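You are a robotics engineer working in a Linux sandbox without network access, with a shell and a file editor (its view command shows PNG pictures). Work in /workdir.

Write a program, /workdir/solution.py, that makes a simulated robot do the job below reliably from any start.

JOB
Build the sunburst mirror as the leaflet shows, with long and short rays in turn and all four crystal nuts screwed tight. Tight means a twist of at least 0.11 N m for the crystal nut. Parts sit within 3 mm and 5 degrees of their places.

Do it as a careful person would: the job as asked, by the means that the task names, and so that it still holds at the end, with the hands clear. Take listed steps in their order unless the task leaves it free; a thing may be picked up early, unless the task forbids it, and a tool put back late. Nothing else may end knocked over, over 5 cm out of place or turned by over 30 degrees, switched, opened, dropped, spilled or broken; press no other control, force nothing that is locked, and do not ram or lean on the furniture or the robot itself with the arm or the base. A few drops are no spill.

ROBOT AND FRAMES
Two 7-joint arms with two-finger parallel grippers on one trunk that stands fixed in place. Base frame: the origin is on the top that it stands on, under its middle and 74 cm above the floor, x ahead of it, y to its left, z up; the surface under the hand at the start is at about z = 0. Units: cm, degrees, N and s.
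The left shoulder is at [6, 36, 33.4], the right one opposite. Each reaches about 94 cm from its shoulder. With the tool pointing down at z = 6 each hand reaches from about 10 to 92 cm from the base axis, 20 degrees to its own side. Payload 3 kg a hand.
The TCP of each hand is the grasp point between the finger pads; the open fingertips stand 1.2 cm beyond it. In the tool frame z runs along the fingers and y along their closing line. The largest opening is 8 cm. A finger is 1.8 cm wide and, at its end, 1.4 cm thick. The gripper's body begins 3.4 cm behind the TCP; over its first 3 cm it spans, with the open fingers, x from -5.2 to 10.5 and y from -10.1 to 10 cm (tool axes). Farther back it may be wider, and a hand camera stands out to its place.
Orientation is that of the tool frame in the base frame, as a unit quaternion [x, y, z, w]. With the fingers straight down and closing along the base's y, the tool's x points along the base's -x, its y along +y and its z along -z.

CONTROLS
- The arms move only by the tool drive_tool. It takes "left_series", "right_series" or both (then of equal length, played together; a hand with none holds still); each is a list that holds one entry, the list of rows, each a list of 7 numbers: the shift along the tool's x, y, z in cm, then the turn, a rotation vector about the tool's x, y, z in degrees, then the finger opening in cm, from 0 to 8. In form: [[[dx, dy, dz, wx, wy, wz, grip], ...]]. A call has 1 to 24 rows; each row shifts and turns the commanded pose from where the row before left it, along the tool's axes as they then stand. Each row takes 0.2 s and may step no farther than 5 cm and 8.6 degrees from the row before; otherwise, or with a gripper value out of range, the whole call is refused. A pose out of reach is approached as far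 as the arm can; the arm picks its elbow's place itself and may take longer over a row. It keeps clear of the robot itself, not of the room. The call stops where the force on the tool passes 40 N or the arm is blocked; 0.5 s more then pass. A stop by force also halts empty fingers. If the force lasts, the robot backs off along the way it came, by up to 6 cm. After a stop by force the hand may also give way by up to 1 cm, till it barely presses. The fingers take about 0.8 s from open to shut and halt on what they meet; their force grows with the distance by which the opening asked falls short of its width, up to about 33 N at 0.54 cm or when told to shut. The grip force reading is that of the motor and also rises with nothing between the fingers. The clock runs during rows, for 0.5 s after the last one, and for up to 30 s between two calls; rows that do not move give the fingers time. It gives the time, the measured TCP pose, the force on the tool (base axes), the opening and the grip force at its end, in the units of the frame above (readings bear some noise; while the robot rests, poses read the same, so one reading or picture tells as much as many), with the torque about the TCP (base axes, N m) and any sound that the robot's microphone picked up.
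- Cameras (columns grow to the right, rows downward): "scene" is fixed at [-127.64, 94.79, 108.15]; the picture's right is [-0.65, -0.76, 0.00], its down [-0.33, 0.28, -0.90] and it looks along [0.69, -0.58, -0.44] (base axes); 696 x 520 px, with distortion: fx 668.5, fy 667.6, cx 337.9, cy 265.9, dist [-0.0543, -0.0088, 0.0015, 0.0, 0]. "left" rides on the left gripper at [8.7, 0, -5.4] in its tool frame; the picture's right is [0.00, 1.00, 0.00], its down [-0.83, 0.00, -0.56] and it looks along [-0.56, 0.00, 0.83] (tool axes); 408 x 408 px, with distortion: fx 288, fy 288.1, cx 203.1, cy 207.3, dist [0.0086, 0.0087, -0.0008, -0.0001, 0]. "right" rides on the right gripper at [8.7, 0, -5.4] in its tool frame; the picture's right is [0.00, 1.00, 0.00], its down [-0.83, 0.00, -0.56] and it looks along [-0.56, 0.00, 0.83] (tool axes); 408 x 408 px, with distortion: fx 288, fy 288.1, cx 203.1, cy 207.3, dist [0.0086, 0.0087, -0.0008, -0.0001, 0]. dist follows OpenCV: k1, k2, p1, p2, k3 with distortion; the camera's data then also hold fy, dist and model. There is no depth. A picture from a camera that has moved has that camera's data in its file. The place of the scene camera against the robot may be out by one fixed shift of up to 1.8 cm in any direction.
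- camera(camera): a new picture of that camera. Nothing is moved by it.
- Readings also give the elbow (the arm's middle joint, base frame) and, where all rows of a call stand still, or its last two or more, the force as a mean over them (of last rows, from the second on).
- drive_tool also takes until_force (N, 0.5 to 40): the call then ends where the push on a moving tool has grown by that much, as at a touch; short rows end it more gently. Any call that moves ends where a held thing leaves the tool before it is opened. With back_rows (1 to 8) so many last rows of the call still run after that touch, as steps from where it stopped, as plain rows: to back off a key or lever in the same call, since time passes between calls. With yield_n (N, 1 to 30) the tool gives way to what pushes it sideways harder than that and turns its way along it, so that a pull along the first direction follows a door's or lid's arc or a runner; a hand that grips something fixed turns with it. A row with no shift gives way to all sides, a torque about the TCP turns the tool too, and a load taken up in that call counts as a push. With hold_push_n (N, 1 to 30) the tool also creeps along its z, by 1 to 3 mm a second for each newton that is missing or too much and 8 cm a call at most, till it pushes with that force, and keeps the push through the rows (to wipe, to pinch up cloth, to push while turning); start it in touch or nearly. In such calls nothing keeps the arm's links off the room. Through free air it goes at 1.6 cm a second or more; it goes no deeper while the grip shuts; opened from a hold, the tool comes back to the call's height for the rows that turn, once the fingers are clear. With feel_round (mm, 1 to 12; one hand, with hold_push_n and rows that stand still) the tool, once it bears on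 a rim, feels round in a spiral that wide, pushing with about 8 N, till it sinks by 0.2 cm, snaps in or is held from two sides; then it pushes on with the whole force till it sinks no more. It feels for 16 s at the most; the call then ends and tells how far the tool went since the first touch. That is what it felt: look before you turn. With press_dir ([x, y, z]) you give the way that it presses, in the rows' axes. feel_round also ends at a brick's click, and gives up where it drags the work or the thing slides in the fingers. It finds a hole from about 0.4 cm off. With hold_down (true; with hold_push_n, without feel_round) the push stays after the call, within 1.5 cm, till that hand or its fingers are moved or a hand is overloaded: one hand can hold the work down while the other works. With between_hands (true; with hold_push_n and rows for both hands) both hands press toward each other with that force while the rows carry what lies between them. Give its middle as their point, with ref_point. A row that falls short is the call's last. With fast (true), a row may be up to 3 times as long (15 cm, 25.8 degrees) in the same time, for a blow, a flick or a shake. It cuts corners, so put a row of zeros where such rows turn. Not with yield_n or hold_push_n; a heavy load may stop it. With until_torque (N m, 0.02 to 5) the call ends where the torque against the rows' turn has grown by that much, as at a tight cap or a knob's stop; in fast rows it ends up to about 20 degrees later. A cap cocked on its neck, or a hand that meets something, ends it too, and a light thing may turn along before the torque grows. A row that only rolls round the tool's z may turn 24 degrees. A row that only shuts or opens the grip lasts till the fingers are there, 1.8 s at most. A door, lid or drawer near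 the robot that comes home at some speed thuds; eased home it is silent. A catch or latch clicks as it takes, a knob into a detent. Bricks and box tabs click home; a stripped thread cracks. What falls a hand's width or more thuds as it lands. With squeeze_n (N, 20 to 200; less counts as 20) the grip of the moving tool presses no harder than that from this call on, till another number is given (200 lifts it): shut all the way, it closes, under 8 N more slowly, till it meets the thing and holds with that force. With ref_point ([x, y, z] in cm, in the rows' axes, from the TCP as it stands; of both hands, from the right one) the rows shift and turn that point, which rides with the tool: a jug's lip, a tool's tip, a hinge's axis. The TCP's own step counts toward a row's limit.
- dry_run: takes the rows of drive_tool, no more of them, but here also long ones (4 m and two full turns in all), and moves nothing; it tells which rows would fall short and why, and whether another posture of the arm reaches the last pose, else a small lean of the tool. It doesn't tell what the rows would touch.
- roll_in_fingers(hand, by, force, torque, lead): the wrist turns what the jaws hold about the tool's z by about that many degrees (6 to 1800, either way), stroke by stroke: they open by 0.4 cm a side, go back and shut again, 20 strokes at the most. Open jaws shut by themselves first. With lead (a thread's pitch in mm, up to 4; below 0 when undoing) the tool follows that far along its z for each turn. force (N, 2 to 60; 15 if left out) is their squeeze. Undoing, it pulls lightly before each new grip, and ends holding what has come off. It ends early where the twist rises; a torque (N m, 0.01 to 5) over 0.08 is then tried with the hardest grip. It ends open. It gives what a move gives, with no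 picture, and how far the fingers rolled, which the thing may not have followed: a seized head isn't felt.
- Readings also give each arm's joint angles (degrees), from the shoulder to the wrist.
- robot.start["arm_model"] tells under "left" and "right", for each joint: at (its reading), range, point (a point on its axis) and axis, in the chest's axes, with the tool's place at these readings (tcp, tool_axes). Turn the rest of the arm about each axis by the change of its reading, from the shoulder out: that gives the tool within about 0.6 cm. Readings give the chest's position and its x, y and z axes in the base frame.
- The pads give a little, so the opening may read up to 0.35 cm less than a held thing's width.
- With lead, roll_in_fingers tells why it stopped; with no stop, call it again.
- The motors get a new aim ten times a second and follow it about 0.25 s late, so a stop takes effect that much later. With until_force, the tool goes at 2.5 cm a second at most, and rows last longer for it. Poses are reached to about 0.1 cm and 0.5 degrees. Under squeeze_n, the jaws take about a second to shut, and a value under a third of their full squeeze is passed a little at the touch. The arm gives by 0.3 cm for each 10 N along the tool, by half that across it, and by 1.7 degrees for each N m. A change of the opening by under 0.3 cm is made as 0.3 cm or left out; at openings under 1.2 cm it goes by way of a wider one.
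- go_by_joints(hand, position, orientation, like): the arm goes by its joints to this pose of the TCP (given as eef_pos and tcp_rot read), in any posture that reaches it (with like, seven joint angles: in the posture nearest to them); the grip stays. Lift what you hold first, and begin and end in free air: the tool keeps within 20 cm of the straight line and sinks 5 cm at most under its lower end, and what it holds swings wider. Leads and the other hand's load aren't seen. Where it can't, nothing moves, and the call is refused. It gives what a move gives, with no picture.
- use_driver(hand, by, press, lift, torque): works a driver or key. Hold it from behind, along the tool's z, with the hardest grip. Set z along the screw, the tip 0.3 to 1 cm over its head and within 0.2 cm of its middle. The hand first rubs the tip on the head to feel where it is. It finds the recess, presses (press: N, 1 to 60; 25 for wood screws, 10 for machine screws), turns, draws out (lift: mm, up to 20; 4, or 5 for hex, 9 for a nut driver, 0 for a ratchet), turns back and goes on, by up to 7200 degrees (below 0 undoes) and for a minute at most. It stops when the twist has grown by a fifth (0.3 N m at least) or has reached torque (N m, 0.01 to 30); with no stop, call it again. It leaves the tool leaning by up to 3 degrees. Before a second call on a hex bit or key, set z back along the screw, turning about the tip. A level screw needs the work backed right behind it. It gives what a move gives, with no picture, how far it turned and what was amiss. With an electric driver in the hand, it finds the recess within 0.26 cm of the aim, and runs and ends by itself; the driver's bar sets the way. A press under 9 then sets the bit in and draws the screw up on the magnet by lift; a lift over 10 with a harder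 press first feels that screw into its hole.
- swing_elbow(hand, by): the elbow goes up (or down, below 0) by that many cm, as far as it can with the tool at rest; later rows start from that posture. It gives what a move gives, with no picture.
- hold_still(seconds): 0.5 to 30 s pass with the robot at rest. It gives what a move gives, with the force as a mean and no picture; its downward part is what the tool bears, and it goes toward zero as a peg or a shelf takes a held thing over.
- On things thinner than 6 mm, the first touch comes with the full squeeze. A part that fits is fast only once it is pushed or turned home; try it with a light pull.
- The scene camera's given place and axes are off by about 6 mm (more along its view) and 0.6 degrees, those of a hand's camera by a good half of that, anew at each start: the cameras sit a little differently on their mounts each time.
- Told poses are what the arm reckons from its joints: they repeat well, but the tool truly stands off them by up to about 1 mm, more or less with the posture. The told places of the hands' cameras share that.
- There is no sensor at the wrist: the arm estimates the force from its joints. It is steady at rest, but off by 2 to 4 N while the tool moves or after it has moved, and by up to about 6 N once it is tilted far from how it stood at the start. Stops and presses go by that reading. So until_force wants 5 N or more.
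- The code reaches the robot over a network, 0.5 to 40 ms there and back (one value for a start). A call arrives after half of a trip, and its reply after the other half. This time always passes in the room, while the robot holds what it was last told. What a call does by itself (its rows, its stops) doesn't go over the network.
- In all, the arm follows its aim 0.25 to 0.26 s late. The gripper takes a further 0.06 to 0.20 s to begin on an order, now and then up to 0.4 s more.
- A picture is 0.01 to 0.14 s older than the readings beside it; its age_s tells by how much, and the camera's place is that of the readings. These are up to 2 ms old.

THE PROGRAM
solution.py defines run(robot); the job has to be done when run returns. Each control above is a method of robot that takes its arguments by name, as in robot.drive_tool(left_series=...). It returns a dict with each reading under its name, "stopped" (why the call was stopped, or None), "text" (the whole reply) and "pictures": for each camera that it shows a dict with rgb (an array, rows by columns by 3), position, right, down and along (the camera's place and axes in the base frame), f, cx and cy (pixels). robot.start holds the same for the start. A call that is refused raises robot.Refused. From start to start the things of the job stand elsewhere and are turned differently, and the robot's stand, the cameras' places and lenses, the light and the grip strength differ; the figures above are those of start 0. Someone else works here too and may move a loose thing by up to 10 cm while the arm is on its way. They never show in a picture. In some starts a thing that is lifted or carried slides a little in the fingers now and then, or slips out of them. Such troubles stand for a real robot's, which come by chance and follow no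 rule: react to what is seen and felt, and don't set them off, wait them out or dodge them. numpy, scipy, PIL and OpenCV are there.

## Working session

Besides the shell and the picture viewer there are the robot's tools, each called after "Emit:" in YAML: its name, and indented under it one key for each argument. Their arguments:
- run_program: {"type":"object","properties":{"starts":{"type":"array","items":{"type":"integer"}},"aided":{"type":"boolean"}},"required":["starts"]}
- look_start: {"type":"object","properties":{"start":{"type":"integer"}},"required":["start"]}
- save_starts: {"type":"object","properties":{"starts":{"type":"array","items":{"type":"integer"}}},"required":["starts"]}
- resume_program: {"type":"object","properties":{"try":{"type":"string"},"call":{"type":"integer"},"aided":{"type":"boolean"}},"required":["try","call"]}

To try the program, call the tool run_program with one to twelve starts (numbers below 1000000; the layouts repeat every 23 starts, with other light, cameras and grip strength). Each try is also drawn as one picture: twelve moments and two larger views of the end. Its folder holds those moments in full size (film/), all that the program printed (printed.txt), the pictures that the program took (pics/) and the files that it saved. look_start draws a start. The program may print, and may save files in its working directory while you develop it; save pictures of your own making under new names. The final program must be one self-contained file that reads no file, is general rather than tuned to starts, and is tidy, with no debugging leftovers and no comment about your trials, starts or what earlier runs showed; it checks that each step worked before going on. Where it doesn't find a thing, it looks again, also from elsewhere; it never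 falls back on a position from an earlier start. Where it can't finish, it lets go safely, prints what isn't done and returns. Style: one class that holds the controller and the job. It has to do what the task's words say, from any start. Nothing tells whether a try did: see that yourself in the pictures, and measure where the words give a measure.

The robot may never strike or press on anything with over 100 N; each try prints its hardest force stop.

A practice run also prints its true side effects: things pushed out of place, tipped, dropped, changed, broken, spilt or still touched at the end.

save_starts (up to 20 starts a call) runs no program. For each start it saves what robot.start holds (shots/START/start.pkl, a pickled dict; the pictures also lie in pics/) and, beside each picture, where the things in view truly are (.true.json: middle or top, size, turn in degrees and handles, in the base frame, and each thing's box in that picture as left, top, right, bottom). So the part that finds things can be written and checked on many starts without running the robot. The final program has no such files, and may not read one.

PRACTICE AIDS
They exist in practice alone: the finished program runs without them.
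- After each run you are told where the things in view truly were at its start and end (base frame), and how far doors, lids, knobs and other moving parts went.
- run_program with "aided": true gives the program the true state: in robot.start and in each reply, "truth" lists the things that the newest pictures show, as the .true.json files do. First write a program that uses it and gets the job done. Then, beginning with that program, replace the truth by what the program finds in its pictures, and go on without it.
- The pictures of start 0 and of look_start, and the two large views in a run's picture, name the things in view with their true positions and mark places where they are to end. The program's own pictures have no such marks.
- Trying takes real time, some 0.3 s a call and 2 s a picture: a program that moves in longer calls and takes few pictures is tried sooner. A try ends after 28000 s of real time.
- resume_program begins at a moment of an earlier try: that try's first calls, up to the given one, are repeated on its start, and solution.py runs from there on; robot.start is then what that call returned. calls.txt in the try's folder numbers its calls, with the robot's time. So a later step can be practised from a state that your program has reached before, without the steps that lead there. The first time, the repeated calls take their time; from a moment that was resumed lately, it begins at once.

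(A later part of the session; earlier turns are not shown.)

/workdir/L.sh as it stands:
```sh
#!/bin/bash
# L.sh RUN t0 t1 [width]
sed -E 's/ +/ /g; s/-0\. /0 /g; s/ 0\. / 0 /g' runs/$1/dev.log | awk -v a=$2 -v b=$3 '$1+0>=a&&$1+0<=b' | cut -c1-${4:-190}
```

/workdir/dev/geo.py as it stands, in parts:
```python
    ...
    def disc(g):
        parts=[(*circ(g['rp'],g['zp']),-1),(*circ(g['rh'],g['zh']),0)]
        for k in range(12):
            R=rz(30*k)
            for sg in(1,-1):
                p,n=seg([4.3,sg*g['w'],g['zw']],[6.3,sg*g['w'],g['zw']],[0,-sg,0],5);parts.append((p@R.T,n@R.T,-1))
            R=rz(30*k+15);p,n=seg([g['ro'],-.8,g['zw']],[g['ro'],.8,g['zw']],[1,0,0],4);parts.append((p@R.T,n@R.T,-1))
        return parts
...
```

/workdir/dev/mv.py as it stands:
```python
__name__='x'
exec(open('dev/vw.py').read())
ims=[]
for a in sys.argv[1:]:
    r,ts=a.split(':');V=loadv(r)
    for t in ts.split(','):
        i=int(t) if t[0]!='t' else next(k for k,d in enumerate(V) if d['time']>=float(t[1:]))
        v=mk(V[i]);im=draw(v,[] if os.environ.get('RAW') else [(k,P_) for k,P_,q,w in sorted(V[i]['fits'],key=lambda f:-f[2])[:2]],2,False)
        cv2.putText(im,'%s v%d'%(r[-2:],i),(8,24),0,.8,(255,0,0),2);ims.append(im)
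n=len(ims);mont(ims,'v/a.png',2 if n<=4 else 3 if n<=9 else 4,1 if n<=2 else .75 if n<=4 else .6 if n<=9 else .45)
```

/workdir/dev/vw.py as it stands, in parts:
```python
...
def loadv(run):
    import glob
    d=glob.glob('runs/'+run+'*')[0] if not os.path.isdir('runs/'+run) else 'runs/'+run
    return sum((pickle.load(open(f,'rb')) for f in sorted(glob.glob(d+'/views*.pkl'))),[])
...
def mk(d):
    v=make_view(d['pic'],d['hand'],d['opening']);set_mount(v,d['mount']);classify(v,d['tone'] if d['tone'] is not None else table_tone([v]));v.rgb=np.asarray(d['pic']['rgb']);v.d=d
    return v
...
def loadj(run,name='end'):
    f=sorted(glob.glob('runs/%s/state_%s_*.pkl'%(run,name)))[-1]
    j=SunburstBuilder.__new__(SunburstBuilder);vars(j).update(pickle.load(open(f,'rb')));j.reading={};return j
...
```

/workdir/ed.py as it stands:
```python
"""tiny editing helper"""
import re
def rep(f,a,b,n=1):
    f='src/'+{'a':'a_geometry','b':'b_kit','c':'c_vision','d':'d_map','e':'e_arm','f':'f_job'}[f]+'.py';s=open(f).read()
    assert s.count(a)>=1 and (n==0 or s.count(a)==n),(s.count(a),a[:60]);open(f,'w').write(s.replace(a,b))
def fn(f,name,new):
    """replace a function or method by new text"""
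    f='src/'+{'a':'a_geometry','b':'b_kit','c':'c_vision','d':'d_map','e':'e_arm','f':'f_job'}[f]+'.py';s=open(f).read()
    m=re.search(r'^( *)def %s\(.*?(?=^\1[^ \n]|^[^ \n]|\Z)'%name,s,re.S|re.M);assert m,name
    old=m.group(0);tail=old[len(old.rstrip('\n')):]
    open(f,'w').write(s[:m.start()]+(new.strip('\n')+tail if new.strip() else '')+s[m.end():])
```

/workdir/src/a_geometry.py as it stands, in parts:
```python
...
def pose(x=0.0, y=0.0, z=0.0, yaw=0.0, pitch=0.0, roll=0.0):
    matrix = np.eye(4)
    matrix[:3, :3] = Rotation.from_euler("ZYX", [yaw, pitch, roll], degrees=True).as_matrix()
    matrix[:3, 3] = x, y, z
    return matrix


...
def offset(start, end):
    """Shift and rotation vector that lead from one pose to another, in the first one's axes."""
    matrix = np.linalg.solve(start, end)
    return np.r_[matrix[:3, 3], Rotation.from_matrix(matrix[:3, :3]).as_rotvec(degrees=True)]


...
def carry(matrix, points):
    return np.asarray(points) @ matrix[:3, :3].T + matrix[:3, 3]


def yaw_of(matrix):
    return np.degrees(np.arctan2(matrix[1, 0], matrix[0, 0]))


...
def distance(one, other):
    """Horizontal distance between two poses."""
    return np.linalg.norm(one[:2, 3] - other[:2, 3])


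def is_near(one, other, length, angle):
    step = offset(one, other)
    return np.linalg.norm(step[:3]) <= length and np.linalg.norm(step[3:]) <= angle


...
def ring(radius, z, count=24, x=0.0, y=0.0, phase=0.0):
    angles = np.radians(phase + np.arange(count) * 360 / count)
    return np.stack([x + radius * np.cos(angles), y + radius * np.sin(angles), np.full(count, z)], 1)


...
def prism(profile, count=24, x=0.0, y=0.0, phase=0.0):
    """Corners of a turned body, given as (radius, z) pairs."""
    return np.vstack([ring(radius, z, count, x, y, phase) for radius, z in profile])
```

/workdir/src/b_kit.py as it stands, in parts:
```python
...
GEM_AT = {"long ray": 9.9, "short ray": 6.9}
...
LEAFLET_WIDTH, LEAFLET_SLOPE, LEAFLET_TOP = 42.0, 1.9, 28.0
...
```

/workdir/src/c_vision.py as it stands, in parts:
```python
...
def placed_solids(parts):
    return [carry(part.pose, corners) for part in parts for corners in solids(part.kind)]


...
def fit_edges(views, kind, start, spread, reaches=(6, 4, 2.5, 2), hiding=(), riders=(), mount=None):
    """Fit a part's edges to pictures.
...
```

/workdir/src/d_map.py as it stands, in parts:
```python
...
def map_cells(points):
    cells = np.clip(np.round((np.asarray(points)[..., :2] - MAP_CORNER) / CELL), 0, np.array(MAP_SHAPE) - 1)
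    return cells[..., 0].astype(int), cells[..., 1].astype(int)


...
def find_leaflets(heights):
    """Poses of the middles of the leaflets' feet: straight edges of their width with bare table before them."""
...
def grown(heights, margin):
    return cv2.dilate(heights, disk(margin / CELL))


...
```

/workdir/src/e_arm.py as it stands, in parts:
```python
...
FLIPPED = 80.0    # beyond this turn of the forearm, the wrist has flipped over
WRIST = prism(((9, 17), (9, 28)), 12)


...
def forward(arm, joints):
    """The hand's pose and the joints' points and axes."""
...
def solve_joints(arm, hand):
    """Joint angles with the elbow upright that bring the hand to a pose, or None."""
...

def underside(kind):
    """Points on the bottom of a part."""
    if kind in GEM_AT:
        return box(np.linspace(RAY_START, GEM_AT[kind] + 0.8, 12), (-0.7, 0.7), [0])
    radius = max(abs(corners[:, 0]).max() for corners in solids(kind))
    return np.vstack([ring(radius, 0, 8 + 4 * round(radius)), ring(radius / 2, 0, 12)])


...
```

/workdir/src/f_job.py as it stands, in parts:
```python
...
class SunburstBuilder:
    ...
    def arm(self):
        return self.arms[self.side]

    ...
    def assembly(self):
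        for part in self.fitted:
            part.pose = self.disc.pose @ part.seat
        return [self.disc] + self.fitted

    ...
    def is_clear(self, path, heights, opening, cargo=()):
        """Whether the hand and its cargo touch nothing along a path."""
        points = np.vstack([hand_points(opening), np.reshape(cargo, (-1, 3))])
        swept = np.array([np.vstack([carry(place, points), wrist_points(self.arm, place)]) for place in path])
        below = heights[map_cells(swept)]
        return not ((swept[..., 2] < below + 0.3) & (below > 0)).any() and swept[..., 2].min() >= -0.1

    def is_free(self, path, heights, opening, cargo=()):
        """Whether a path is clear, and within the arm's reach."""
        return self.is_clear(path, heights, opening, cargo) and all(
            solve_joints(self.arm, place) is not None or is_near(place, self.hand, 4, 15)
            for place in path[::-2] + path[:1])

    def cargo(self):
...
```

```bash
cd /workdir && export OMP_NUM_THREADS=1 OPENBLAS_NUM_THREADS=1 && for s in 224 227 228; do grep -h -B7 -A3 "blocked" runs/041_start$s/dev.log | grep drive | sed -E 's/ +/ /g' | cut -c1-110; echo; done; cat > /tmp/b.py <<'E'
__name__='x'
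exec(open('dev/vw.py').read())
from scipy.optimize import least_squares
for s,T,qq in ((224,pose(60.5,55.8,3.7,20),[37,-21,118,25,-17]),(227,pose(66.3,57.9,4.9,20),[40,-4,105,5,-3]),(228,pose(50.8,66.2,2.1,34),[37,-28,125,39,-27])):
    j=loadj(f'041_start{s}','end')
    q=solve_joints(j.arm,T)
    full=lambda v:np.array([v[0],*qq[:4],v[1],qq[4]],float)
    r=least_squares(lambda v:offset(forward(j.arm,full(v))[0],T),[q[0],q[5]]);q=full(r.x)
    _,pts,ax=forward(j.arm,q)
    c=pts[5]+j.arm.sense*9*ax[5]
    print(s,j.side,q.round(),c,r.fun.round(1),[ (l[:2,3].round(1),round(yaw_of(l))) for l in find_leaflets(j.ground)])
    for r,z in ((4.5,0),(3,-4.5),(6,0),(4.5,-4.5)):
        P=c+ring(r,z,12);print('  ',r,z,round((P[:,2]-grown(j.ground,.5)[map_cells(P)]).min(),1))
print(LEAFLET_WIDTH,LEAFLET_TOP,LEAFLET_SLOPE)
E
python /tmp/b.py
```

```text
 240.1 .156 drive 2 (42.80,-4.95,3.73 y-97.0 t0.2) w2.46 F [3.0, -0.6, -0.8] T -0.06 q [ 31 4 126 -5 -45] 
 242.0 .157 drive 7 (42.71,-4.95,1.49 y-97.0 t0.2) w2.46 F [3.0, 0.0, -0.4] T 0.0 q [ 34 4 125 -6 -45] 
 243.3 .158 drive 2 (42.71,-4.95,1.49 y-97.0 t0.2) w1.32 F [2.7, 0.3, -0.4] T -0.01 q [ 34 4 125 -6 -45] 
 244.4 .159 drive 3 (42.72,-5.01,3.07 y-97.0 t0.2) w1.32 F [1.0, -0.1, 0.3] T -0.08 q [ 32 4 125 -5 -45] 
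 250.3 .160 drive 24 (41.88,31.82,5.06 y-25.7 t0.2) w1.32 F [3.0, 2.4, 0.8] T -0.14 q [ 12 -10 161 15 -30] 
 255.8 .161 drive 24 (60.53,55.82,3.68 y20.0 t0.3) w1.32 F [1.9, 0.2, -0.2] T -0.11 q [ 37 -21 118 25 -17] sto
 257.2 .162 drive 4 (59.59,55.45,11.14 y20.0 t0.3) w1.32 F [4.5, 0.0, -0.6] T -0.06 q [ 26 -26 122 19 -13] 
 259.2 .163 drive 7 (59.82,57.80,3.02 y-27.9 t0.2) w1.32 F [5.6, -0.1, -1.5] T -0.05 q [ 36 -12 118 15 -60] 

 175.8 .115 drive 2 (44.39,43.89,4.15 y68.4 t13.1) w2.40 F [0.4, 0.1, 0.6] T -0.09 q [ 18 9 150 87 -21] 
 177.7 .116 drive 7 (44.77,43.64,2.11 y68.4 t13.1) w2.40 F [0.1, 0.1, 0.7] T 0.06 q [ 23 9 145 98 -32] 
 179.0 .117 drive 2 (44.77,43.64,2.11 y68.4 t13.1) w1.33 F [0.1, 0.1, 0.7] T 0.06 q [ 23 9 145 98 -32] 
 180.3 .118 drive 3 (44.42,43.78,3.64 y68.4 t13.1) w1.33 F [1.7, -0.7, -0.4] T 0.02 q [ 20 9 148 90 -24] 
 186.4 .119 drive 24 (66.22,57.87,20.22 y20.1 t0.2) w1.33 F [0.6, 0.3, 0.6] T -0.05 q [ 24 -5 106 3 -2] 
 188.8 .120 drive 10 (66.29,57.87,4.89 y20.1 t0.2) w1.33 F [0.0, -0.1, 0.5] T -0.02 q [ 40 -4 105 5 -3] stoppe
 190.1 .121 drive 4 (66.18,57.92,12.46 y20.1 t0.2) w1.33 F [1.0, 0.1, 0.2] T -0.1 q [ 31 -5 107 4 -2] 
 195.6 .122 drive 24 (30.21,82.73,3.73 y62.7 t0.2) w1.33 F [2.5, -0.7, 0.4] T -0.05 q [ 30 -15 130 19 -14] 
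 197.1 .123 drive 5 (21.56,83.62,3.54 y71.9 t0.1) w1.33 F [0.9, -0.2, 0.9] T -0.07 q [ 28 -17 134 23 -16] 

 141.1 .94 drive 24 (36.33,16.60,4.30 y-32.8 t0.1) w0.39 F [0.6, 1.3, -0.1] T 0.14 q [ 13 -10 161 22 -16] 
 146.4 .95 drive 24 (40.35,59.25,7.40 y33.9 t0.3) w0.39 F [-1.0, -1.2, -0.6] T 0.03 q [ 15 -38 152 31 -23] 
 148.9 .96 drive 10 (50.58,66.13,3.44 y33.9 t0.3) w0.39 F [-0.4, 0.1, 3.2] T 0.24 q [ 35 -30 126 38 -27] 
 150.0 .98 drive 2 (50.67,66.19,3.39 y34.2 t0.3) w0.39 F [-1.6, 0.6, 1.3] T 0.19 q [ 36 -30 125 38 -26] 
 151.9 .99 drive 8 (50.76,66.17,2.08 y34.2 t0.1) w0.39 F [-1.0, -0.3, -0.1] T 0.13 q [ 37 -28 125 39 -27] stop
 153.1 .100 drive 2 (50.76,66.16,2.08 y34.2 t0.1) w1.38 F [-0.9, -0.3, 0.7] T 0.13 q [ 37 -28 125 39 -27] 
 154.2 .101 drive 3 (50.77,66.23,7.08 y34.2 t0.1) w1.38 F [-0.2, -0.2, -0.6] T 0.04 q [ 31 -34 127 33 -23] 

224 left [  2.  37. -21. 118.  25.  29. -17.] [58.93 43.34 24.12] [-0.  -0.2  0.2 -0.5 -0.1  0.2] [(array([48.7, 22.5]), -5), (array([47.9, 97. ]), 0)]
   4.5 0 -2.3
   3 -4.5 -4.0
   6 0 -3.9
   4.5 -4.5 -6.8
227 left [-16.  40.  -4. 105.   5.  35.  -3.] [61.84 46.17 25.71] [-0.1  0.1 -0.1  0.3 -0.  -0.2] [(array([51.3, 23.8]), -2), (array([ 47.8, 105.8]), 0)]
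   4.5 0 -2.2
   3 -4.5 -4.3
   6 0 -2.3
   4.5 -4.5 -6.7
228 left [ -2.  37. -28. 125.  39.  27. -27.] [54.22 54.   22.83] [ 0.2  0.  -0.  -0.   0.1 -0. ] [(array([46., 33.]), -2), (array([ 47.7, 101.7]), 0)]
   4.5 0 -1.8
   3 -4.5 -3.4
   6 0 -4.6
   4.5 -4.5 -6.3
42.0 28.0 1.9
```

```bash
cd /workdir && export OMP_NUM_THREADS=1 OPENBLAS_NUM_THREADS=1 && sed -n 60,80p dev/sim.py; (python dev/sim.py 0 0 16 17 20 21 0 9 > /tmp/sim_old.txt 2>&1 &) ; sleep 5; cat > /tmp/e.py <<'E'
import sys; sys.path.insert(0,'.')
from ed import *
rep('e','''WRIST = prism(((9, 17), (9, 28)), 12)
''','''WRIST, BULGE = prism(((9, 17), (9, 28)), 12), prism(((3, -4.5), (4.5, 0)), 8)
ROBOT_FRONT = 20.0    # all of the robot's own body stands behind this x
''')
rep('e','''def underside(kind):''','''def forearm_points(arm, joints):
    """Points on the forearm's end, which bulges out beside the wrist and goes round it as the elbow swings."""
    hand, points, axes = forward(arm, joints)
    middle = carry(np.linalg.inv(hand), points[5] + 9 * arm.sense * axes[5])
    return np.vstack([carry(hand @ pose(yaw=swung), middle + BULGE) for swung in (-28, -14, 0, 14, 28)])


def underside(kind):''')
rep('f','''    def is_free(self, path, heights, opening, cargo=()):
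        """Whether a path is clear, and within the arm's reach."""
        return self.is_clear(path, heights, opening, cargo) and all(
            solve_joints(self.arm, place) is not None or is_near(place, self.hand, 4, 15)
            for place in path[::-2] + path[:1])
''','''    def has_room(self, place):
        """Whether the arm reaches a pose with its forearm clear of the room. Of the robot it keeps clear by itself."""
        joints = solve_joints(self.arm, place)
        if joints is None:
            return False
        points = forearm_points(self.arm, joints)
        return ((points[:, 2] > self.ground[map_cells(points)]) | (points[:, 0] < ROBOT_FRONT)).all()

    def is_free(self, path, heights, opening, cargo=()):
        """Whether a path is clear, and within the arm's reach."""
        return self.is_clear(path, heights, opening, cargo) and all(
            self.has_room(place) or is_near(place, self.hand, 4, 15) for place in path[::-2] + path[:1])
''')
E
python /tmp/e.py; grep -n "def prism" -A4 src/a_geometry.py; timeout 550 python dev/sim.py 0 0 16 17 20 21 0 9 2>&1 | cut -c1-220; echo; cut -c1-220 /tmp/sim_old.txt
```

```text
        for _ in range(80):
            if j.lacking(): j.add(j.lacking()[0])
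        j.tighten_nuts()
    except RuntimeError as e: msg=str(e)+' '+str(polar(j.arm,j.last.pose)[:4].round())+str(j.last.pose[:2,3].round())
    print(s,j.side[0],len(j.fitted),'spot',polar(j.arm,j.disc.pose)[:2].round(),dict(j.ev),'z>2: %.2f of %d'%(np.mean(np.array(j.zs)>2),len(j.zs)),'%.0fs'%(time.time()-t),msg,flush=True)
92:def prism(profile, count=24, x=0.0, y=0.0, phase=0.0):
93-    """Corners of a turned body, given as (radius, z) pairs."""
94-    return np.vstack([ring(radius, z, count, x, y, phase) for radius, z in profile])
95-
16 l 18 spot [ 42. -60.] {'park': 10, 'high': np.int64(1), 'clear': 2, 'reloc': 2, 'drag10/2.1': 1, 'slide': 1, 'drag41/2.1': 1} z>2: 0.69 of 1418 16s ok
17 l 18 spot [ 42. -60.] {'park': 12, 'high': np.int64(0), 'slide': 1, 'reloc': 3, 'drag50/2.3': 1, 'noik': 1, 'drag42/2.3': 1, 'drag42/1.9': 1} z>2: 0.41 of 1342 23s ok
20 l 18 spot [47. 38.] {'park': 6, 'high': np.int64(0), 'slide': 1, 'clear': 1, 'reloc': 2, 'drag31/2.1': 1, 'drag-10/2.1': 1} z>2: 0.36 of 1568 16s ok
21 l 18 spot [ 57. -50.] {'park': 9, 'high': np.int64(0), 'slide': 1, 'reloc': 5, 'drag-9/2.1': 1, 'drag50/1.9': 1, 'drag50/2.3': 1, 'noik': 2, 'drag31/2.3': 1, 'drag10/2.1': 1} z>2: 0.64 of 1535 24s ok
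0 r 18 spot [42. 56.] {'park': 8, 'high': np.int64(0), 'reloc': 2, 'drag49/1.9': 1, 'slide': 1, 'drag-10/2.1': 1} z>2: 0.50 of 1784 15s ok
9 r 18 spot [45. 64.] {'park': 9, 'high': np.int64(0), 'slide': 1, 'reloc': 1, 'drag10/2.1': 1} z>2: 0.40 of 1820 14s ok

16 l 18 spot [ 42. -60.] {'park': 10, 'high': np.int64(1), 'clear': 2, 'reloc': 2, 'drag10/2.1': 1, 'slide': 1, 'drag41/2.1': 1} z>2: 0.69 of 1404 16s ok
17 l 18 spot [ 42. -60.] {'park': 12, 'high': np.int64(0), 'slide': 1, 'reloc': 3, 'drag50/2.3': 1, 'noik': 1, 'drag42/2.3': 1, 'drag42/1.9': 1} z>2: 0.41 of 1342 22s ok
20 l 18 spot [47. 38.] {'park': 6, 'high': np.int64(0), 'slide': 1, 'clear': 1, 'reloc': 2, 'drag31/2.1': 1, 'drag-10/2.1': 1} z>2: 0.40 of 1580 16s ok
21 l 18 spot [ 57. -50.] {'park': 9, 'high': np.int64(0), 'slide': 1, 'reloc': 5, 'drag-9/2.1': 1, 'drag50/1.9': 1, 'drag50/2.3': 1, 'noik': 2, 'drag31/2.3': 1, 'drag10/2.1': 1} z>2: 0.63 of 1547 24s ok
0 r 18 spot [42. 56.] {'park': 8, 'high': np.int64(0), 'reloc': 2, 'drag49/1.9': 1, 'slide': 1, 'drag-10/2.1': 1} z>2: 0.50 of 1784 14s ok
9 r 18 spot [45. 64.] {'park': 9, 'high': np.int64(0), 'slide': 1, 'reloc': 1, 'drag10/2.1': 1} z>2: 0.40 of 1820 13s ok
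```

```bash
cd /workdir && export OMP_NUM_THREADS=1 OPENBLAS_NUM_THREADS=1 && (python dev/sim.py 3 0.15 $(seq 0 22) > /tmp/sim_new.txt 2>&1 &); cat ev.py | head -60; python ev.py 041_start231 041_start235 2>&1 | cut -c1-250; ls runs/041_start231 | head -30
```

```text
"""short event list of a run: only the unusual things"""
import sys,re
for r in sys.argv[1:]:
    print('==',r);out=[]
    for l in open(f'runs/{r}/dev.log'):
        l=re.sub(' +',' ',l.strip());t=l.split(' ')[0]
        m=re.match(r'[\d.]+ (<?\w+)(.*)',l)
        if m and m[1] in('park','search','draw_out','slide_disc','find_disc','survey','rise','free_up','add','tighten','turn_over'):
            out.append(m[1][:5]+('' if m[1]!='add' else m[2][1])+'@%d'%float(t))
        elif m and m[1][0]=='<' and m[2].startswith(' False') and m[1] not in('<pick','<line_up'): out.append('!'+m[1][1:8])
        elif 'passed its limit' in l: out.append('F'+re.search(r'limit at (\d+)',l)[1])
        elif 'blocked' in l: out.append('BLK')
    print(re.sub(r'(add\w@\d+ )(?:add\w@\d+ )+(add\w@\d+)',r'\1.. \2',' '.join(out)))
== 041_start231
surve@7 rise@71 park@89 park@108 park@126 park@143 park@161 slide@174 find_@204 addl@222 .. addl@264 rise@264 addl@301 rise@301 addl@336 addl@356 rise@356 park@378 addl@387 adds@413 rise@413 adds@447 adds@466 rise@466 adds@497 rise@497 adds@534 rise@
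== 041_start235
surve@7 rise@71 park@87 park@103 park@119 park@137 slide@149 find_@176 addl@195 addl@217 rise@217 addl@247 rise@247 searc@267 addl@272 addl@297 rise@297 park@315 addl@324 addl@347 rise@347 park@367 addl@377 addl@400 rise@400 free_@412 draw_@412 searc
calls.txt
dev.log
film
film.png
pics
printed.txt
solution.py
state_end_732.pkl
state_last_731.pkl
views00.pkl
views01.pkl
views02.pkl
```

```bash
cd /workdir && cat src/b_kit.py | sed -n 1,90p; cat dev/vw.py | head -60
```

```text
# ----------------------------------------------------- the parts of the kit

PLATE_RADIUS, PLATE_TOP = 10.2, 0.59
HUB_RADIUS, HUB_TOP = 4.05, 1.93
SLOT_HALF_WIDTH, WEDGE_RADIUS, WEDGE_TOP = 0.773, 6.6, 1.34
PIN_CIRCLE = 5.3
STUD_CIRCLE, STUD_RADIUS, STUD_TOP = 5.7, 0.25, 3.48
STUD_ANGLES = (15, 105, 195, 285)
RAY_START, RAY_END, RAY_HALF_WIDTH, RAY_TOP, RAY_HOLE = -1.09, 4.39, 0.7, 1.2, 0.335
GEM_AT = {"long ray": 9.9, "short ray": 6.9}
GEM_COLOUR = {"long ray": "pink", "short ray": "blue"}
FLANGE_RADIUS, FLANGE_TOP, RIM_INNER, RIM_OUTER, RIM_TOP = 5.37, 0.3, 4.07, 4.32, 1.62
BEZEL_INNER, BEZEL_FLOOR, BEZEL_HOLE, WALL_INNER, WALL_OUTER, WALL_TOP = 4.55, 0.4, 0.35, 6.8, 7.12, 1.58
HOLLOWS = {"mirror": (RIM_INNER, RIM_TOP - FLANGE_TOP), "bezel": (WALL_INNER, WALL_TOP - BEZEL_FLOOR)}
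NUT_CONE = ((0.94, 0.0), (0.6, 1.2))
NUT_CRYSTAL = ((0.65, 1.2), (1.17, 1.68), (1.17, 2.5), (0.62, 3.1))
NUT_MIDDLE, NUT_FLAT, NUT_HOLE = 2.1, 1.08, 0.3
LAID_DOWN = pose(-NUT_MIDDLE, 0, NUT_FLAT, pitch=90) @ pose(yaw=22.5)    # a nut in the frame of a lying nut
THREAD_PITCH, THREAD_LENGTH = 0.08, 0.45
KIT = {"long ray": 6, "short ray": 6, "mirror": 1, "bezel": 1, "nut": 4}
LEAFLET_WIDTH, LEAFLET_SLOPE, LEAFLET_TOP = 42.0, 1.9, 28.0


def new_part(kind, place, stray=False):
    """A stray part has fallen: it may lie tilted or on top of others.

    A nut that has toppled is a "lying nut". Its pose is kept level, and .tip says how far its cone points upward.
    """
    return SimpleNamespace(kind=kind, pose=place, stray=stray, rolled=0, tip=0)


def without(parts, *left_out):
    return [part for part in parts if not any(part is other for other in left_out)]


def stud_at(angle):
    return pose(yaw=angle) @ pose(x=STUD_CIRCLE)


def solids(kind):
    """Convex bodies, as corner lists, that together hold a part."""
    if kind in GEM_AT:
        gem = GEM_AT[kind]
        return [box((RAY_START, RAY_END), (-RAY_HALF_WIDTH, RAY_HALF_WIDTH), (0, RAY_TOP)),
                np.vstack([box([RAY_END], (-0.6, 0.6), (0, 0.6)), box([gem], (-0.3, 0.3), (0, 0.4))]),
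                prism(((0.78, 0.4), (0.78, 0.8), (0.4, 1.1)), 8, x=gem)]
    if kind == "mirror":
        return [prism(((FLANGE_RADIUS, 0), (FLANGE_RADIUS, FLANGE_TOP), (RIM_OUTER, RIM_TOP)))]
    if kind == "bezel":
        return [prism(((WALL_OUTER + 0.1, 0), (WALL_OUTER + 0.1, WALL_TOP)), 36)]
    if kind == "nut":
        return [prism(NUT_CONE, 16), prism(NUT_CRYSTAL, 8)]
    if kind == "lying nut":
        return [carry(LAID_DOWN, corners) for corners in solids("nut")]
    return [prism(((PLATE_RADIUS, 0), (PLATE_RADIUS, PLATE_TOP)), 36),
            prism(((WEDGE_RADIUS + 0.1, 0), (WEDGE_RADIUS + 0.1, HUB_TOP)))] + [
        carry(stud_at(angle), prism(((STUD_RADIUS, 0), (STUD_RADIUS, STUD_TOP)), 8)) for angle in STUD_ANGLES]


# An edge is an array of rows (point, tangent). The functions below give the
# edges of a part that show well from the point "eye", all in the part's frame.

def line_edge(start, end, count):
    start, end = np.array(start, float), np.array(end, float)
    points = start + (np.arange(count)[:, None] + 0.5) / count * (end - start)
    return np.hstack([points, np.tile(end - start, (count, 1))])


def round_edge(radius, z, count, x=0.0, y=0.0):
    """A circle that runs anticlockwise; a negative radius makes it run clockwise."""
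    points = ring(abs(radius), z, count, x, y)
    return np.hstack([points, np.cross([0, 0, np.sign(radius)], points - [x, y, z])])


def brink(edge, eye):
    """That share of a level edge whose side face, to its right, is turned away from the eye."""
    return edge[(np.cross(edge[:, 3:], [0, 0, 1]) * (eye - edge[:, :3])).sum(1) < 0]


def front(edge, eye):
    return edge[(np.cross(edge[:, 3:], [0, 0, 1]) * (eye - edge[:, :3])).sum(1) > 0]


def outline(corners, eye, spacing=0.25):
    """Silhouette of a convex body."""
    axes = np.linalg.svd((corners.mean(0) - eye)[None])[2]
    seen = (corners - eye) @ axes.T
    hull = corners[cv2.convexHull(np.float32(seen[:, 1:] / seen[:, :1]), returnPoints=False)[:, 0]]
    return np.vstack([line_edge(start, end, max(1, round(np.linalg.norm(end - start) / spacing)))
exec(open('dev/off.py').read())
def loadv(run):
    import glob
    d=glob.glob('runs/'+run+'*')[0] if not os.path.isdir('runs/'+run) else 'runs/'+run
    return sum((pickle.load(open(f,'rb')) for f in sorted(glob.glob(d+'/views*.pkl'))),[])
import os
def mk(d):
    v=make_view(d['pic'],d['hand'],d['opening']);set_mount(v,d['mount']);classify(v,d['tone'] if d['tone'] is not None else table_tone([v]));v.rgb=np.asarray(d['pic']['rgb']);v.d=d
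    return v
if __name__=='__main__':
    V=loadv(sys.argv[1]);ims=[];raw='raw' in sys.argv;sc=2
    idx=[int(a) for a in sys.argv[2:] if a.lstrip('-').isdigit()]
    for i in idx:
        v=mk(V[i]);im=draw(v,[] if raw else [(k,P) for k,P,q,w in V[i]['fits']],sc,not raw)
        cv2.putText(im,'v%d'%i,(8,24),0,.8,(255,0,0),2);ims.append(im)
    n=len(ims);mont(ims,'v/a.png',2 if n<=4 else 3 if n<=9 else 4,1 if n<=2 else .75 if n<=4 else .6 if n<=9 else .45)
def loadj(run,name='end'):
    f=sorted(glob.glob('runs/%s/state_%s_*.pkl'%(run,name)))[-1]
    j=SunburstBuilder.__new__(SunburstBuilder);vars(j).update(pickle.load(open(f,'rb')));j.reading={};return j
def sethand(j,T):
    j.reading=dict(j.reading);j.reading[j.side+'_eef_pos']=T[:3,3];j.reading[j.side+'_tcp_rot']=Rotation.from_matrix((T@HAND_TO_TOOL)[:3,:3]).as_quat()
    j.reading[j.side+'_joint angles']=solve_joints(j.arm,T);j.reading[j.side+'_width']=2.4
def P(T): return '(%.2f,%.2f,%.2f y%.1f t%.1f)' % (*T[:3, 3], yaw_of(T), tilt_of(T))
def show_map(j,out='v/a.png',sc=2):
    H=np.maximum(j.ground,heights_of(j.loose+j.assembly()))
    im=cv2.applyColorMap(np.uint8(np.clip(np.sqrt(H)*45,0,255)),cv2.COLORMAP_TURBO)[...,::-1].copy();im[H==0]=255;im[H>=TALL]=60
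    im[(H>0)&(j.ground==0)]=(200,0,200)
    if j.spot is not None:
        r,c=map_cells(j.spot[:3,3]);cv2.circle(im,(int(c),int(r)),int(WORK_ROOM/CELL),(0,160,0),1)
    r,c=map_cells(j.arm.base[:3,3]);cv2.circle(im,(int(c),int(r)),4,(255,0,0),-1)
    im=im[60:420,max(0,c-300):c+300][::-1,::-1].copy()
    if out: mont([im],out,1,sc)
    return im
```

```bash
cd /workdir && export OMP_NUM_THREADS=1 OPENBLAS_NUM_THREADS=1 && grep -nE " add | inspect| tighten" runs/041_start231/dev.log | sed -E 's/ +/ /g' | cut -c1-60 | tail -22; cat > dev/skew.py <<'E'
"""skew of the fitted rays over time"""
__name__='x'
exec(open('dev/vw.py').read())
run=sys.argv[1];V=loadv(run);j=loadj(run,'end')
rays=sorted([p for p in j.fitted if p.kind in GEM_AT],key=lambda p:yaw_of(p.seat)%360)
first=int(sys.argv[2]) if len(sys.argv)>2 else -45
for i in range(len(V))[first:]:
    ds=[(P_,q) for k,P_,q,w in V[i]['fits'] if k=='disc' and q>0.6]
    if not ds: continue
    D=ds[-1][0]
    if distance(D,j.disc.pose)>3: continue
    v=mk(V[i]);out=[]
    j.disc.pose=D;j.assembly()
    occ=placed_solids([p for p in j.fitted if p.kind in('bezel','nut')])
    for r in rays:
        f=fit_edges([v],r.kind,D@r.seat,(0.05,0.05,0.03,0.2,0.2,3),(7,4,2.5,2),occ)
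        o=offset(D@r.seat@pose(x=GEM_AT[r.kind]),f.pose@pose(x=GEM_AT[r.kind]))
        out.append('%5.1f'%np.degrees(o[1]/GEM_AT[r.kind]) if f.quality>0.6 and f.count>20 else '    .')
    print('%3d'%i,P(D)[:30].ljust(30),'hz%4.1f'%v.hand[2,3],''.join(out))
E
python dev/skew.py 041_start231 -60
```

```text
746: 620.7 add short ray
784: 646.6 inspect [long ray(49.50,8.99,0.61 y46.3 t0.0) lon
802: 656.2 add mirror
847: 692.2 add bezel
902: 713.8 add nut
964: 889.2 add nut
1014: 932.3 add nut
1167: 949.3 add nut
1197: 980.7 add nut
1226: 998.7 add nut
1272:1156.8 add nut
1346:1332.1 add nut
1375:1348.7 add nut
1400:1366.5 add nut
1479:1521.8 tighten nut(43.17,-0.24,2.64 y-117.1 t0.0)
1497:1573.3 tighten nut(48.35,9.83,2.64 y62.4 t0.0)
1507:1615.0 tighten nut(50.76,2.18,2.65 y-27.8 t0.0)
1519:1659.8 tighten nut(40.69,7.48,2.58 y152.1 t0.0)
1535:1701.0 tighten nut(42.95,-0.26,2.65 y-117.7 t0.0)
1550:1717.8 tighten nut(48.35,9.94,2.64 y62.4 t0.0)
1559:1734.9 tighten nut(50.67,2.21,2.65 y-27.9 t0.0)
1568:1752.2 tighten nut(40.66,7.49,2.58 y152.2 t0.0)
105 (45.84,5.16,0.02 y46.3 t0.0)   hz 3.6     .    .    .    .    .    .    .    .    .    .    .    .
107 (45.85,5.15,0.00 y46.4 t0.0)   hz 7.1     .    .    .    .    .    .    .    .    .    .    .    .
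108 (45.86,5.13,-0.02 y46.5 t0.0)  hz18.0  -0.1 -0.4 -0.5 -0.4 -0.3 -0.1    . -0.7 -0.1  0.1 -0.5  0.7
111 (45.91,5.18,0.04 y46.6 t0.1)   hz 6.5     .    .    .  0.2    .    .    .    .    .    .    .    .
112 (45.93,5.21,0.05 y46.5 t0.1)   hz 5.7     .    .    .    .    .    .    .    .    .    .    .    .
114 (45.91,5.17,0.01 y46.3 t0.1)   hz 8.6     .    .    .  0.3    .    .    .    .    .    .    .    .
116 (45.83,5.14,-0.02 y46.5 t0.0)  hz 6.4     .    .    .    .    .    .    . -0.6 -0.1    .    .    .
117 (45.80,5.13,-0.00 y46.5 t0.0)  hz 5.8     .    .    .    .    .    .    . -0.5 -0.0    .    .    .
119 (45.80,5.11,-0.01 y46.5 t0.0)  hz 9.1     .    .    .    .    .    .    . -0.6 -0.1    .    .    .
122 (45.90,5.19,0.02 y46.4 t0.0)   hz 7.3     .    .    .    .    . -0.1    .    .    .    .    .    .
123 (45.89,5.13,-0.00 y46.6 t0.0)  hz 6.8     .    .    .    .    . -1.0    .    .    .    .    .    .
124 (45.85,5.02,-0.01 y47.1 t0.0)  hz10.7     .    .    .    .  0.1  0.1    .    .    .    .    .    .
129 (45.82,5.02,-0.02 y47.1 t0.0)  hz22.1   0.1 -0.2 -0.6 -0.1 -0.1  0.2    . -0.6  0.1  0.3 -0.4  0.8
131 (45.93,5.09,-0.01 y47.1 t0.0)  hz22.0     .    .  0.3  0.1 -0.1    .    .    .    .    .    .    .
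132 (45.85,5.04,-0.02 y47.0 t0.0)  hz22.0     . -0.0 -0.1 -0.1 -0.2  0.4    .    .    .    .    .    .
133 (45.83,5.17,-0.01 y47.0 t0.0)  hz21.9     .    .    .    .    .    .    .    .    .    .    .    .
139 (45.89,5.04,-0.02 y47.0 t0.0)  hz 7.4     .    .    .    .    .    .    .    .    .    .    .    .
140 (45.87,5.00,-0.01 y47.0 t0.0)  hz 6.9     .    .    .    .    .    .    .    .    .    .    .    .
141 (45.79,4.94,-0.04 y47.2 t0.0)  hz10.7     .    .    .    .    .    .    .    .    .    .    .    .
144 (45.76,4.94,0.03 y46.9 t0.0)   hz 7.5     .    .    .    .    .    .    . -0.1    .    .    .    .
145 (45.72,5.03,0.05 y47.2 t0.0)   hz 6.9     .    .    .    .    .    .    .  0.1    .    .    .    .
146 (45.75,4.85,0.02 y47.5 t0.0)   hz10.7     .    .    .    .    .    .  2.9 -0.5    .    .    .    .
153 (45.78,4.81,0.00 y47.3 t0.0)   hz 7.5     .    .    .    .    .    .    .    .    .    .    .  1.8
154 (45.75,4.83,-0.00 y47.8 t0.0)  hz 6.8     .    .    .    .    .    .    .    .    .    .    .  0.5
155 (45.76,4.80,0.05 y47.8 t0.0)   hz 6.8     .    .    .    .    .    .    .    .    .    .    .  0.9
156 (45.71,4.78,0.01 y47.4 t0.0)   hz10.7     .    .    .    .    .    .    .    .    .    . -0.6  0.4
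157 (45.73,4.84,0.01 y47.1 t0.0)   hz 8.5     .    .    .    .    .  0.4    . -0.3    .  0.3    .    .
158 (45.73,4.82,-0.05 y47.1 t0.0)  hz 8.6     .    .    .    .    .    .    .    .    .    .    .    .
159 (45.60,4.78,0.02 y47.3 t0.0)   hz 8.6     .    .    .    .    .    .    .    .    .  0.4    .    .
160 (45.71,4.89,0.01 y47.4 t0.0)   hz 8.7     .    .    .  0.5  0.1 -0.0    .    .    .    .    .    .
161 (45.66,4.88,0.01 y47.1 t0.0)   hz 8.7     .    .    .    .    .  0.3    . -0.3    .  0.3    .    .
162 (45.71,4.83,-0.05 y47.2 t0.0)  hz 8.6     .    .    .    .    .    .    .    .    .    .    .    .
163 (45.57,4.79,0.03 y47.3 t0.0)   hz 8.5     .    .    .    .    .    .    .    .    .  0.4    .    .
164 (45.71,4.91,0.02 y47.4 t0.0)   hz 8.7     .    .    .  0.5  0.2 -0.0    .    .    .    .    .    .
```

```bash
cd /workdir && export OMP_NUM_THREADS=1 OPENBLAS_NUM_THREADS=1 && ./L.sh 041_start231 1170 1335 175 | grep -v " fit "; python dev/skew.py 041_start235 -50; python dev/mv.py 041_start231:145,146,158,162
```

```text
1170.9 .601 drive 2 (26.84,-80.56,5.12 y-70.2 t0.1) w3.40 F [1.3, 0.4, 1.1] T 0.16 q [ 23 -2 138 2 4] 
1172.8 .602 drive 7 (26.96,-80.54,2.95 y-69.6 t0.1) w3.40 F [1.6, -0.1, 0.3] T 0.1 q [ 26 -2 137 2 3] 
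1174.1 .603 drive 2 (26.96,-80.53,2.94 y-69.6 t0.1) w1.96 F [1.6, -0.1, 0.3] T 0.11 q [ 26 -2 137 2 3] 
1175.1 .604 drive 2 (26.96,-80.55,3.87 y-69.6 t0.1) w1.96 F [0.0, -0.2, -0.2] T 0.0 q [ 25 -2 137 2 3] 
1175.1 put_in
1180.6 .605 drive 24 (39.99,-47.36,7.94 y34.1 t0.3) w1.96 F [1.2, -0.7, 0.2] T -0.06 q [ 5 28 163 -10 -46] 
1186.0 .606 drive 24 (33.07,-9.57,5.24 y174.7 t0.3) w1.96 F [-0.9, 0.0, -0.4] T 0.03 q [ 20 43 155 -51 -93] 
1188.3 .607 drive 9 (42.82,-0.05,7.55 y174.7 t0.2) w1.96 F [-0.1, -1.1, 0.5] T -0.07 q [ 32 45 131 -43 -100] 
1188.3 line_up (-5.51,-1.48,2.63 y-165.0 t0.0) 1.8500000000000005 0.4
1188.3 look v144
1188.3 measure_held v144
1189.7 .609 drive 2 (43.00,-0.03,6.89 y174.3 t0.1) w1.96 F [0.2, -1.0, 1.5] T 0.0 q [ 33 44 131 -44 -100] 
1189.7 line_up (-5.51,-1.48,2.63 y-165.0 t0.0) 1.3000000000000005 0.12
1189.7 look v145
1189.7 measure_held v145
1189.7 sink (-5.51,-1.48,2.63 y-165.0 t0.0)
1191.8 .611 drive 7 (43.09,0.02,6.30 y174.3 t0.1) w1.96 F [0.9, 1.4, 2.5] T -0.05 q [ 34 43 130 -45 -99] stopped in row 6 (right hand): the force on the tool changed by as muc
1196.9 .612 drive 5 (42.99,-0.13,6.00 y174.3 t0.2) w1.96 F [2.3, 2.1, 1.1] T -0.08 q [ 34 42 130 -46 -99] stopped in row 5 (right hand): it sank and bears again, or is held fr
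1196.9 turn_nut nut(43.08,-0.06,3.96 y-118.1 t0.3) 5
1216.2 .613 roll_ (43.12,-0.18,5.95 y-5.8 t0.3) w3.15 F [0.1, -0.3, 0.2] T -0.12 q [ 24 -5 133 5 46] | fingers rolled: 360.0 strokes: 3
1217.2 .614 drive 2 (43.02,-0.15,5.96 y-5.8 t0.3) w3.48 F [-0.6, -0.8, 0.5] T 0.0 q [ 24 -5 134 6 46] 
1244.0 .615 roll_ (43.13,-0.19,5.97 y-5.8 t0.3) w3.15 F [2.0, 1.0, -0.3] T -0.06 q [ 24 -7 134 8 44] | fingers rolled: 360.0 strokes: 4
1245.0 .616 drive 2 (42.95,-0.18,5.80 y-5.8 t0.3) w3.48 F [2.9, 0.4, 1.8] T 0.03 q [ 24 -7 134 8 44] 
1272.4 .617 roll_ (43.19,-0.19,5.71 y-6.1 t0.1) w3.15 F [1.3, 0.0, 2.2] T -0.1 q [ 25 -7 133 8 44] | fingers rolled: 360.0 strokes: 4
1273.4 .618 drive 2 (42.95,-0.14,5.75 y-6.1 t0.1) w3.48 F [2.1, 0.2, 0.8] T -0.09 q [ 24 -7 133 8 45] 
1300.8 .619 roll_ (43.08,-0.18,5.78 y-6.2 t0.4) w3.15 F [0.5, -0.9, 0.9] T -0.08 q [ 24 -6 134 7 45] | fingers rolled: 360.0 strokes: 4
1301.8 .620 drive 2 (43.05,-0.11,5.69 y-6.2 t0.3) w3.48 F [1.0, -1.0, 0.2] T 0.01 q [ 25 -6 133 7 45] 
1328.9 .621 roll_ (43.14,-0.23,5.67 y-6.5 t0.5) w3.15 F [1.5, -0.2, 0.6] T 0.09 q [ 24 -5 133 7 45] | fingers rolled: 360.0 strokes: 4
1329.8 .622 drive 2 (42.97,-0.12,5.66 y-6.5 t0.2) w3.48 F [0.7, -0.6, 1.0] T 0.08 q [ 24 -6 133 6 46] 
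1329.8 <turn_nut False cpu0
1330.8 .623 drive 2 (42.98,-0.13,5.65 y-6.5 t0.1) w3.48 F [0.7, -0.5, 0.9] T 0.06 q [ 24 -6 133 6 46] 
1332.1 .624 drive 4 (42.98,-0.15,10.67 y-6.5 t0.2) w3.48 F [2.1, 1.0, -0.4] T 0.07 q [ 17 -7 134 4 48] 
1332.1 check_seated nut(43.08,-0.06,3.96 y-118.1 t0.3)
1332.1 look v146
1332.1 add nut
1332.1 pick nut(19.10,-59.92,0.00 y1.7 t0.0)
1332.1 turn_to (19.10,-59.92,0.00 y1.7 t0.0)
1332.1 rise
1335.0 .626 drive 9 (38.36,-4.52,33.04 y44.1 t20.1) w3.48 F [0.4, 1.1, 0.0] T 0.19 q [ -4 -2 121 0 0] 
127 (45.83,-6.16,0.05 y44.2 t0.1)  hz 8.7     .    .    .    .    .    .    . -0.3    .    .    .    .
129 (45.92,-6.16,0.05 y43.6 t0.0)  hz 6.3     .    .    .    .    .    .    .  0.0 -0.1    .    .    .
130 (45.94,-6.14,0.06 y43.6 t0.0)  hz 6.0     .    .    .    .    .    .    . -0.1 -0.1    .    .    .
132 (45.82,-6.13,0.05 y44.2 t0.0)  hz 9.1     .    .    .    .    .    .    . -0.1 -0.3    .    .    .
135 (45.86,-6.17,-0.01 y44.4 t0.0) hz 7.5     . -0.6    .    .    .    .    .    .    .    .    .    .
136 (45.91,-6.15,-0.05 y43.8 t0.0) hz 6.7     .  0.8    .    .    .    .    .    .    .    .    .    .
137 (45.78,-6.20,-0.01 y44.5 t0.0) hz10.6     . -0.8    .    .    .    .    .    .    .    .    .    .
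140 (45.82,-6.15,0.02 y44.2 t0.0)  hz 7.4     .    .    .    .    . -0.2    .    .    .    .    .    .
141 (45.78,-6.12,0.01 y44.2 t0.0)  hz 6.8     .    .    .    .    .  0.1    .    .    .    .    .    .
142 (45.75,-6.19,0.04 y44.8 t0.1)  hz10.6     .    .    .  0.1 -0.1    .    .    .    .    .    .    .
145 (45.68,-6.24,-0.01 y44.9 t0.0) hz 7.6     .    .    .    .    .    .    .    .    .    .  0.1  0.1
146 (45.67,-6.24,-0.01 y44.8 t0.0) hz 6.9     .    .    .    .    .    .    .    .    .    .    .  0.0
147 (45.56,-6.52,0.04 y44.6 t0.0)  hz 6.9     .    .    .    .    .    .    .    .    .    .    . -0.1
148 (45.61,-6.40,-0.02 y43.7 t0.0) hz 6.8     .    .    .    .    .    .    .    .    .    .    .  0.2
150 (45.57,-6.49,-0.02 y43.1 t0.0) hz22.0   0.1 -0.4  0.2 -0.4  0.3  0.2    . -0.4 -1.5 -1.9  0.2  2.7
152 (45.56,-6.53,0.01 y43.2 t0.0)  hz 7.4     .    .    .    .    .    .    .    .    .    .    .  2.6
155 (45.57,-6.51,-0.01 y43.0 t0.0) hz21.9   0.0 -0.5  0.2 -0.5  0.3  0.2    . -0.3 -1.4 -1.9  0.3  2.8
157 (45.56,-6.54,0.02 y43.2 t0.0)  hz 7.3     .    .    .    .    .    .    .    .    .    .    .  2.4
158 (45.55,-6.58,0.01 y43.2 t0.0)  hz 6.8     .    .    .    .    .    .    .    .    .    .    .  2.6
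159 (45.55,-6.64,-0.02 y42.5 t0.0) hz10.7     .    .    .    .    .    .    .    .    .    .  0.3  2.9
164 (45.52,-6.63,-0.02 y42.1 t0.0) hz 7.0     .    .    .    .    .    .    .  0.1    .    .    .    .
165 (45.55,-6.65,-0.01 y41.8 t0.0) hz 7.4     .    .    .    .    .    .    .  0.1    .    .    .    .
166 (45.53,-6.62,-0.01 y42.0 t0.0) hz 6.7     .    .    .    .    .    .    .  0.2    .    .    .    .
167 (45.62,-6.70,-0.03 y42.3 t0.1) hz10.7     .    .    .    .    .    .  0.3 -0.4    .    .    .    .
168 (45.62,-6.55,0.01 y42.9 t0.0)  hz 8.6     .    .    .    .    .  0.1    . -1.2    .    .    .    .
169 (45.52,-6.67,-0.02 y42.4 t0.0) hz 8.6     .    .    .    .    .    .    .    .    .    .    .    .
170 (45.50,-6.72,-0.03 y42.5 t0.0) hz 8.5     .    .    .    .    .    .    .    .    . -1.0    .    .
171 (45.55,-6.64,0.03 y42.8 t0.0)  hz 8.7     .    .    . -0.4  0.3    .    .    .    .    .    .    .
172 (45.45,-6.66,0.02 y42.7 t0.0)  hz 8.7     .    .    .    .    .  0.3    . -0.1    .    .    .    .
173 (45.49,-6.67,-0.02 y42.8 t0.0) hz 8.6     .    .    .    .    .    .    .    .    .    .    .    .
174 (45.49,-6.73,-0.03 y42.5 t0.0) hz 8.6     .    .    .    .    .    .    .    .    . -0.8    .    .
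175 (45.52,-6.69,0.03 y43.0 t0.0)  hz 8.6     .    .    . -0.2  0.3    .    .    .    .    .    .    .
```

View /workdir/v/a.png

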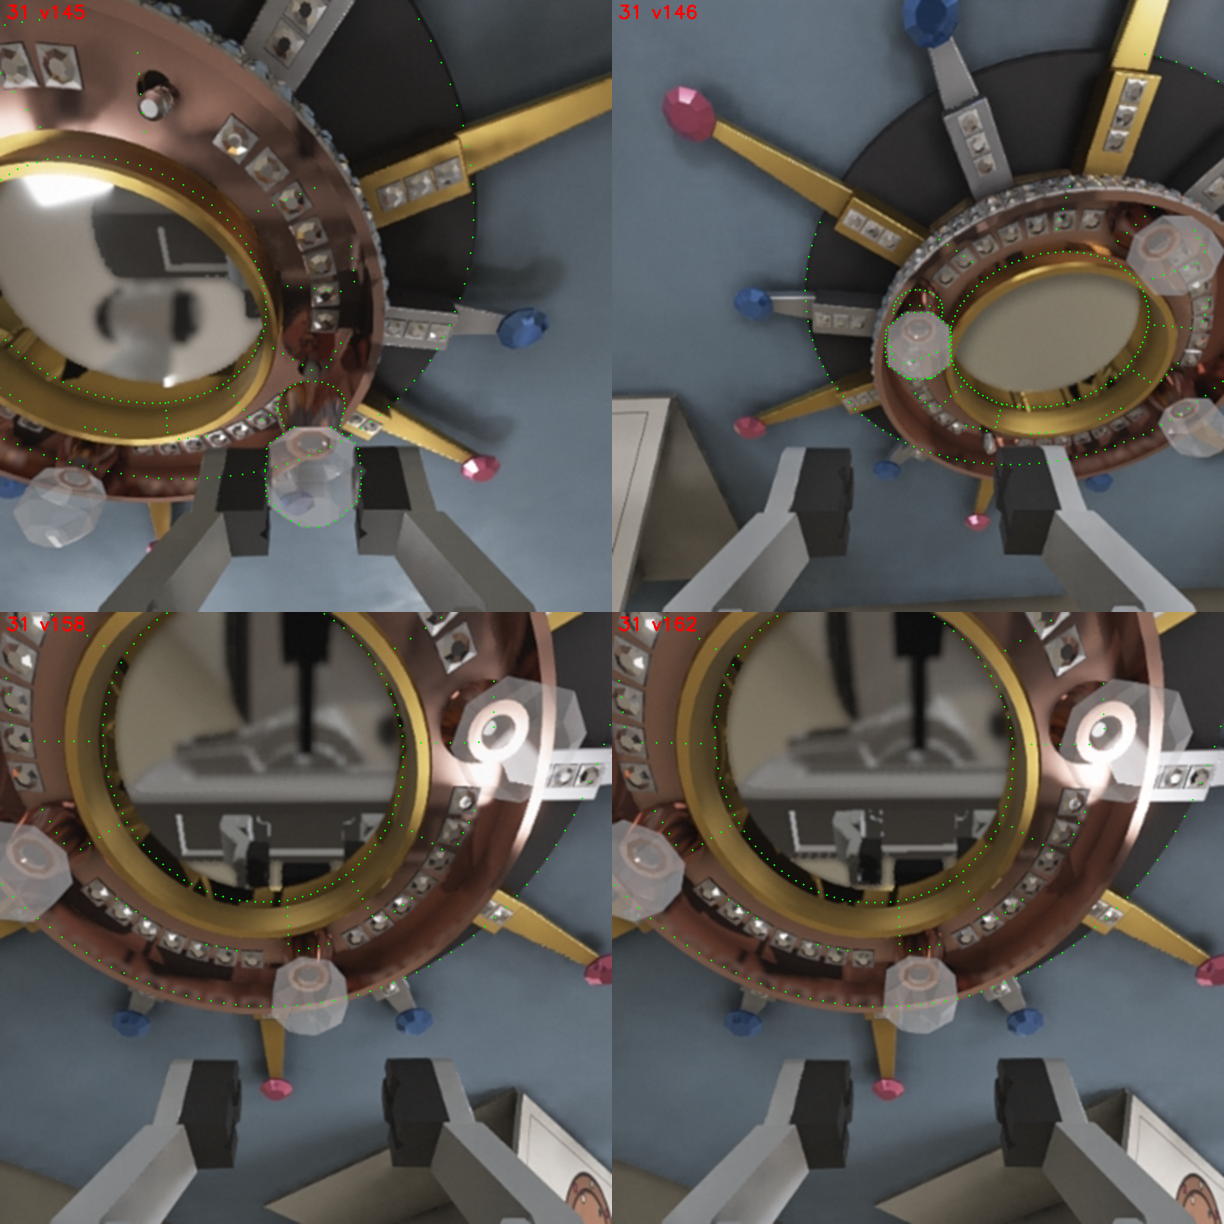

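```bash
cd /workdir && sleep 240; sed -E "s/np.int64//g" /tmp/sim_new.txt | awk '{print $1,$2,$3,$(NF-1),$NF}' | tr '\n' ';'; grep -v " ok$" /tmp/sim_new.txt | cut -c1-300; pgrep -f sim.py
```

```text
0 r 18 16s ok;1 r 18 14s ok;2 r 11 56.][69. -8.];3 r 18 13s ok;4 r 18 13s ok;5 r 18 18s ok;6 r 18 16s ok;7 r 18 15s ok;8 r 18 13s ok;9 r 18 12s ok;10 r 18 16s ok;11 r 18 14s ok;12 r 18 15s ok;13 r 18 13s ok;14 r 18 11s ok;15 r 18 15s ok;16 l 18 17s ok;17 l 18 26s ok;2 r 11 spot [42. 54.] {'park': 8, 'high': np.int64(7), 'slide': 1, 'moved': 3, 'reloc': 2} z>2: 0.71 of 1133 15s a short ray lies where it can't be reached [69. 24.  0. 56.][69. -8.]
8195
```

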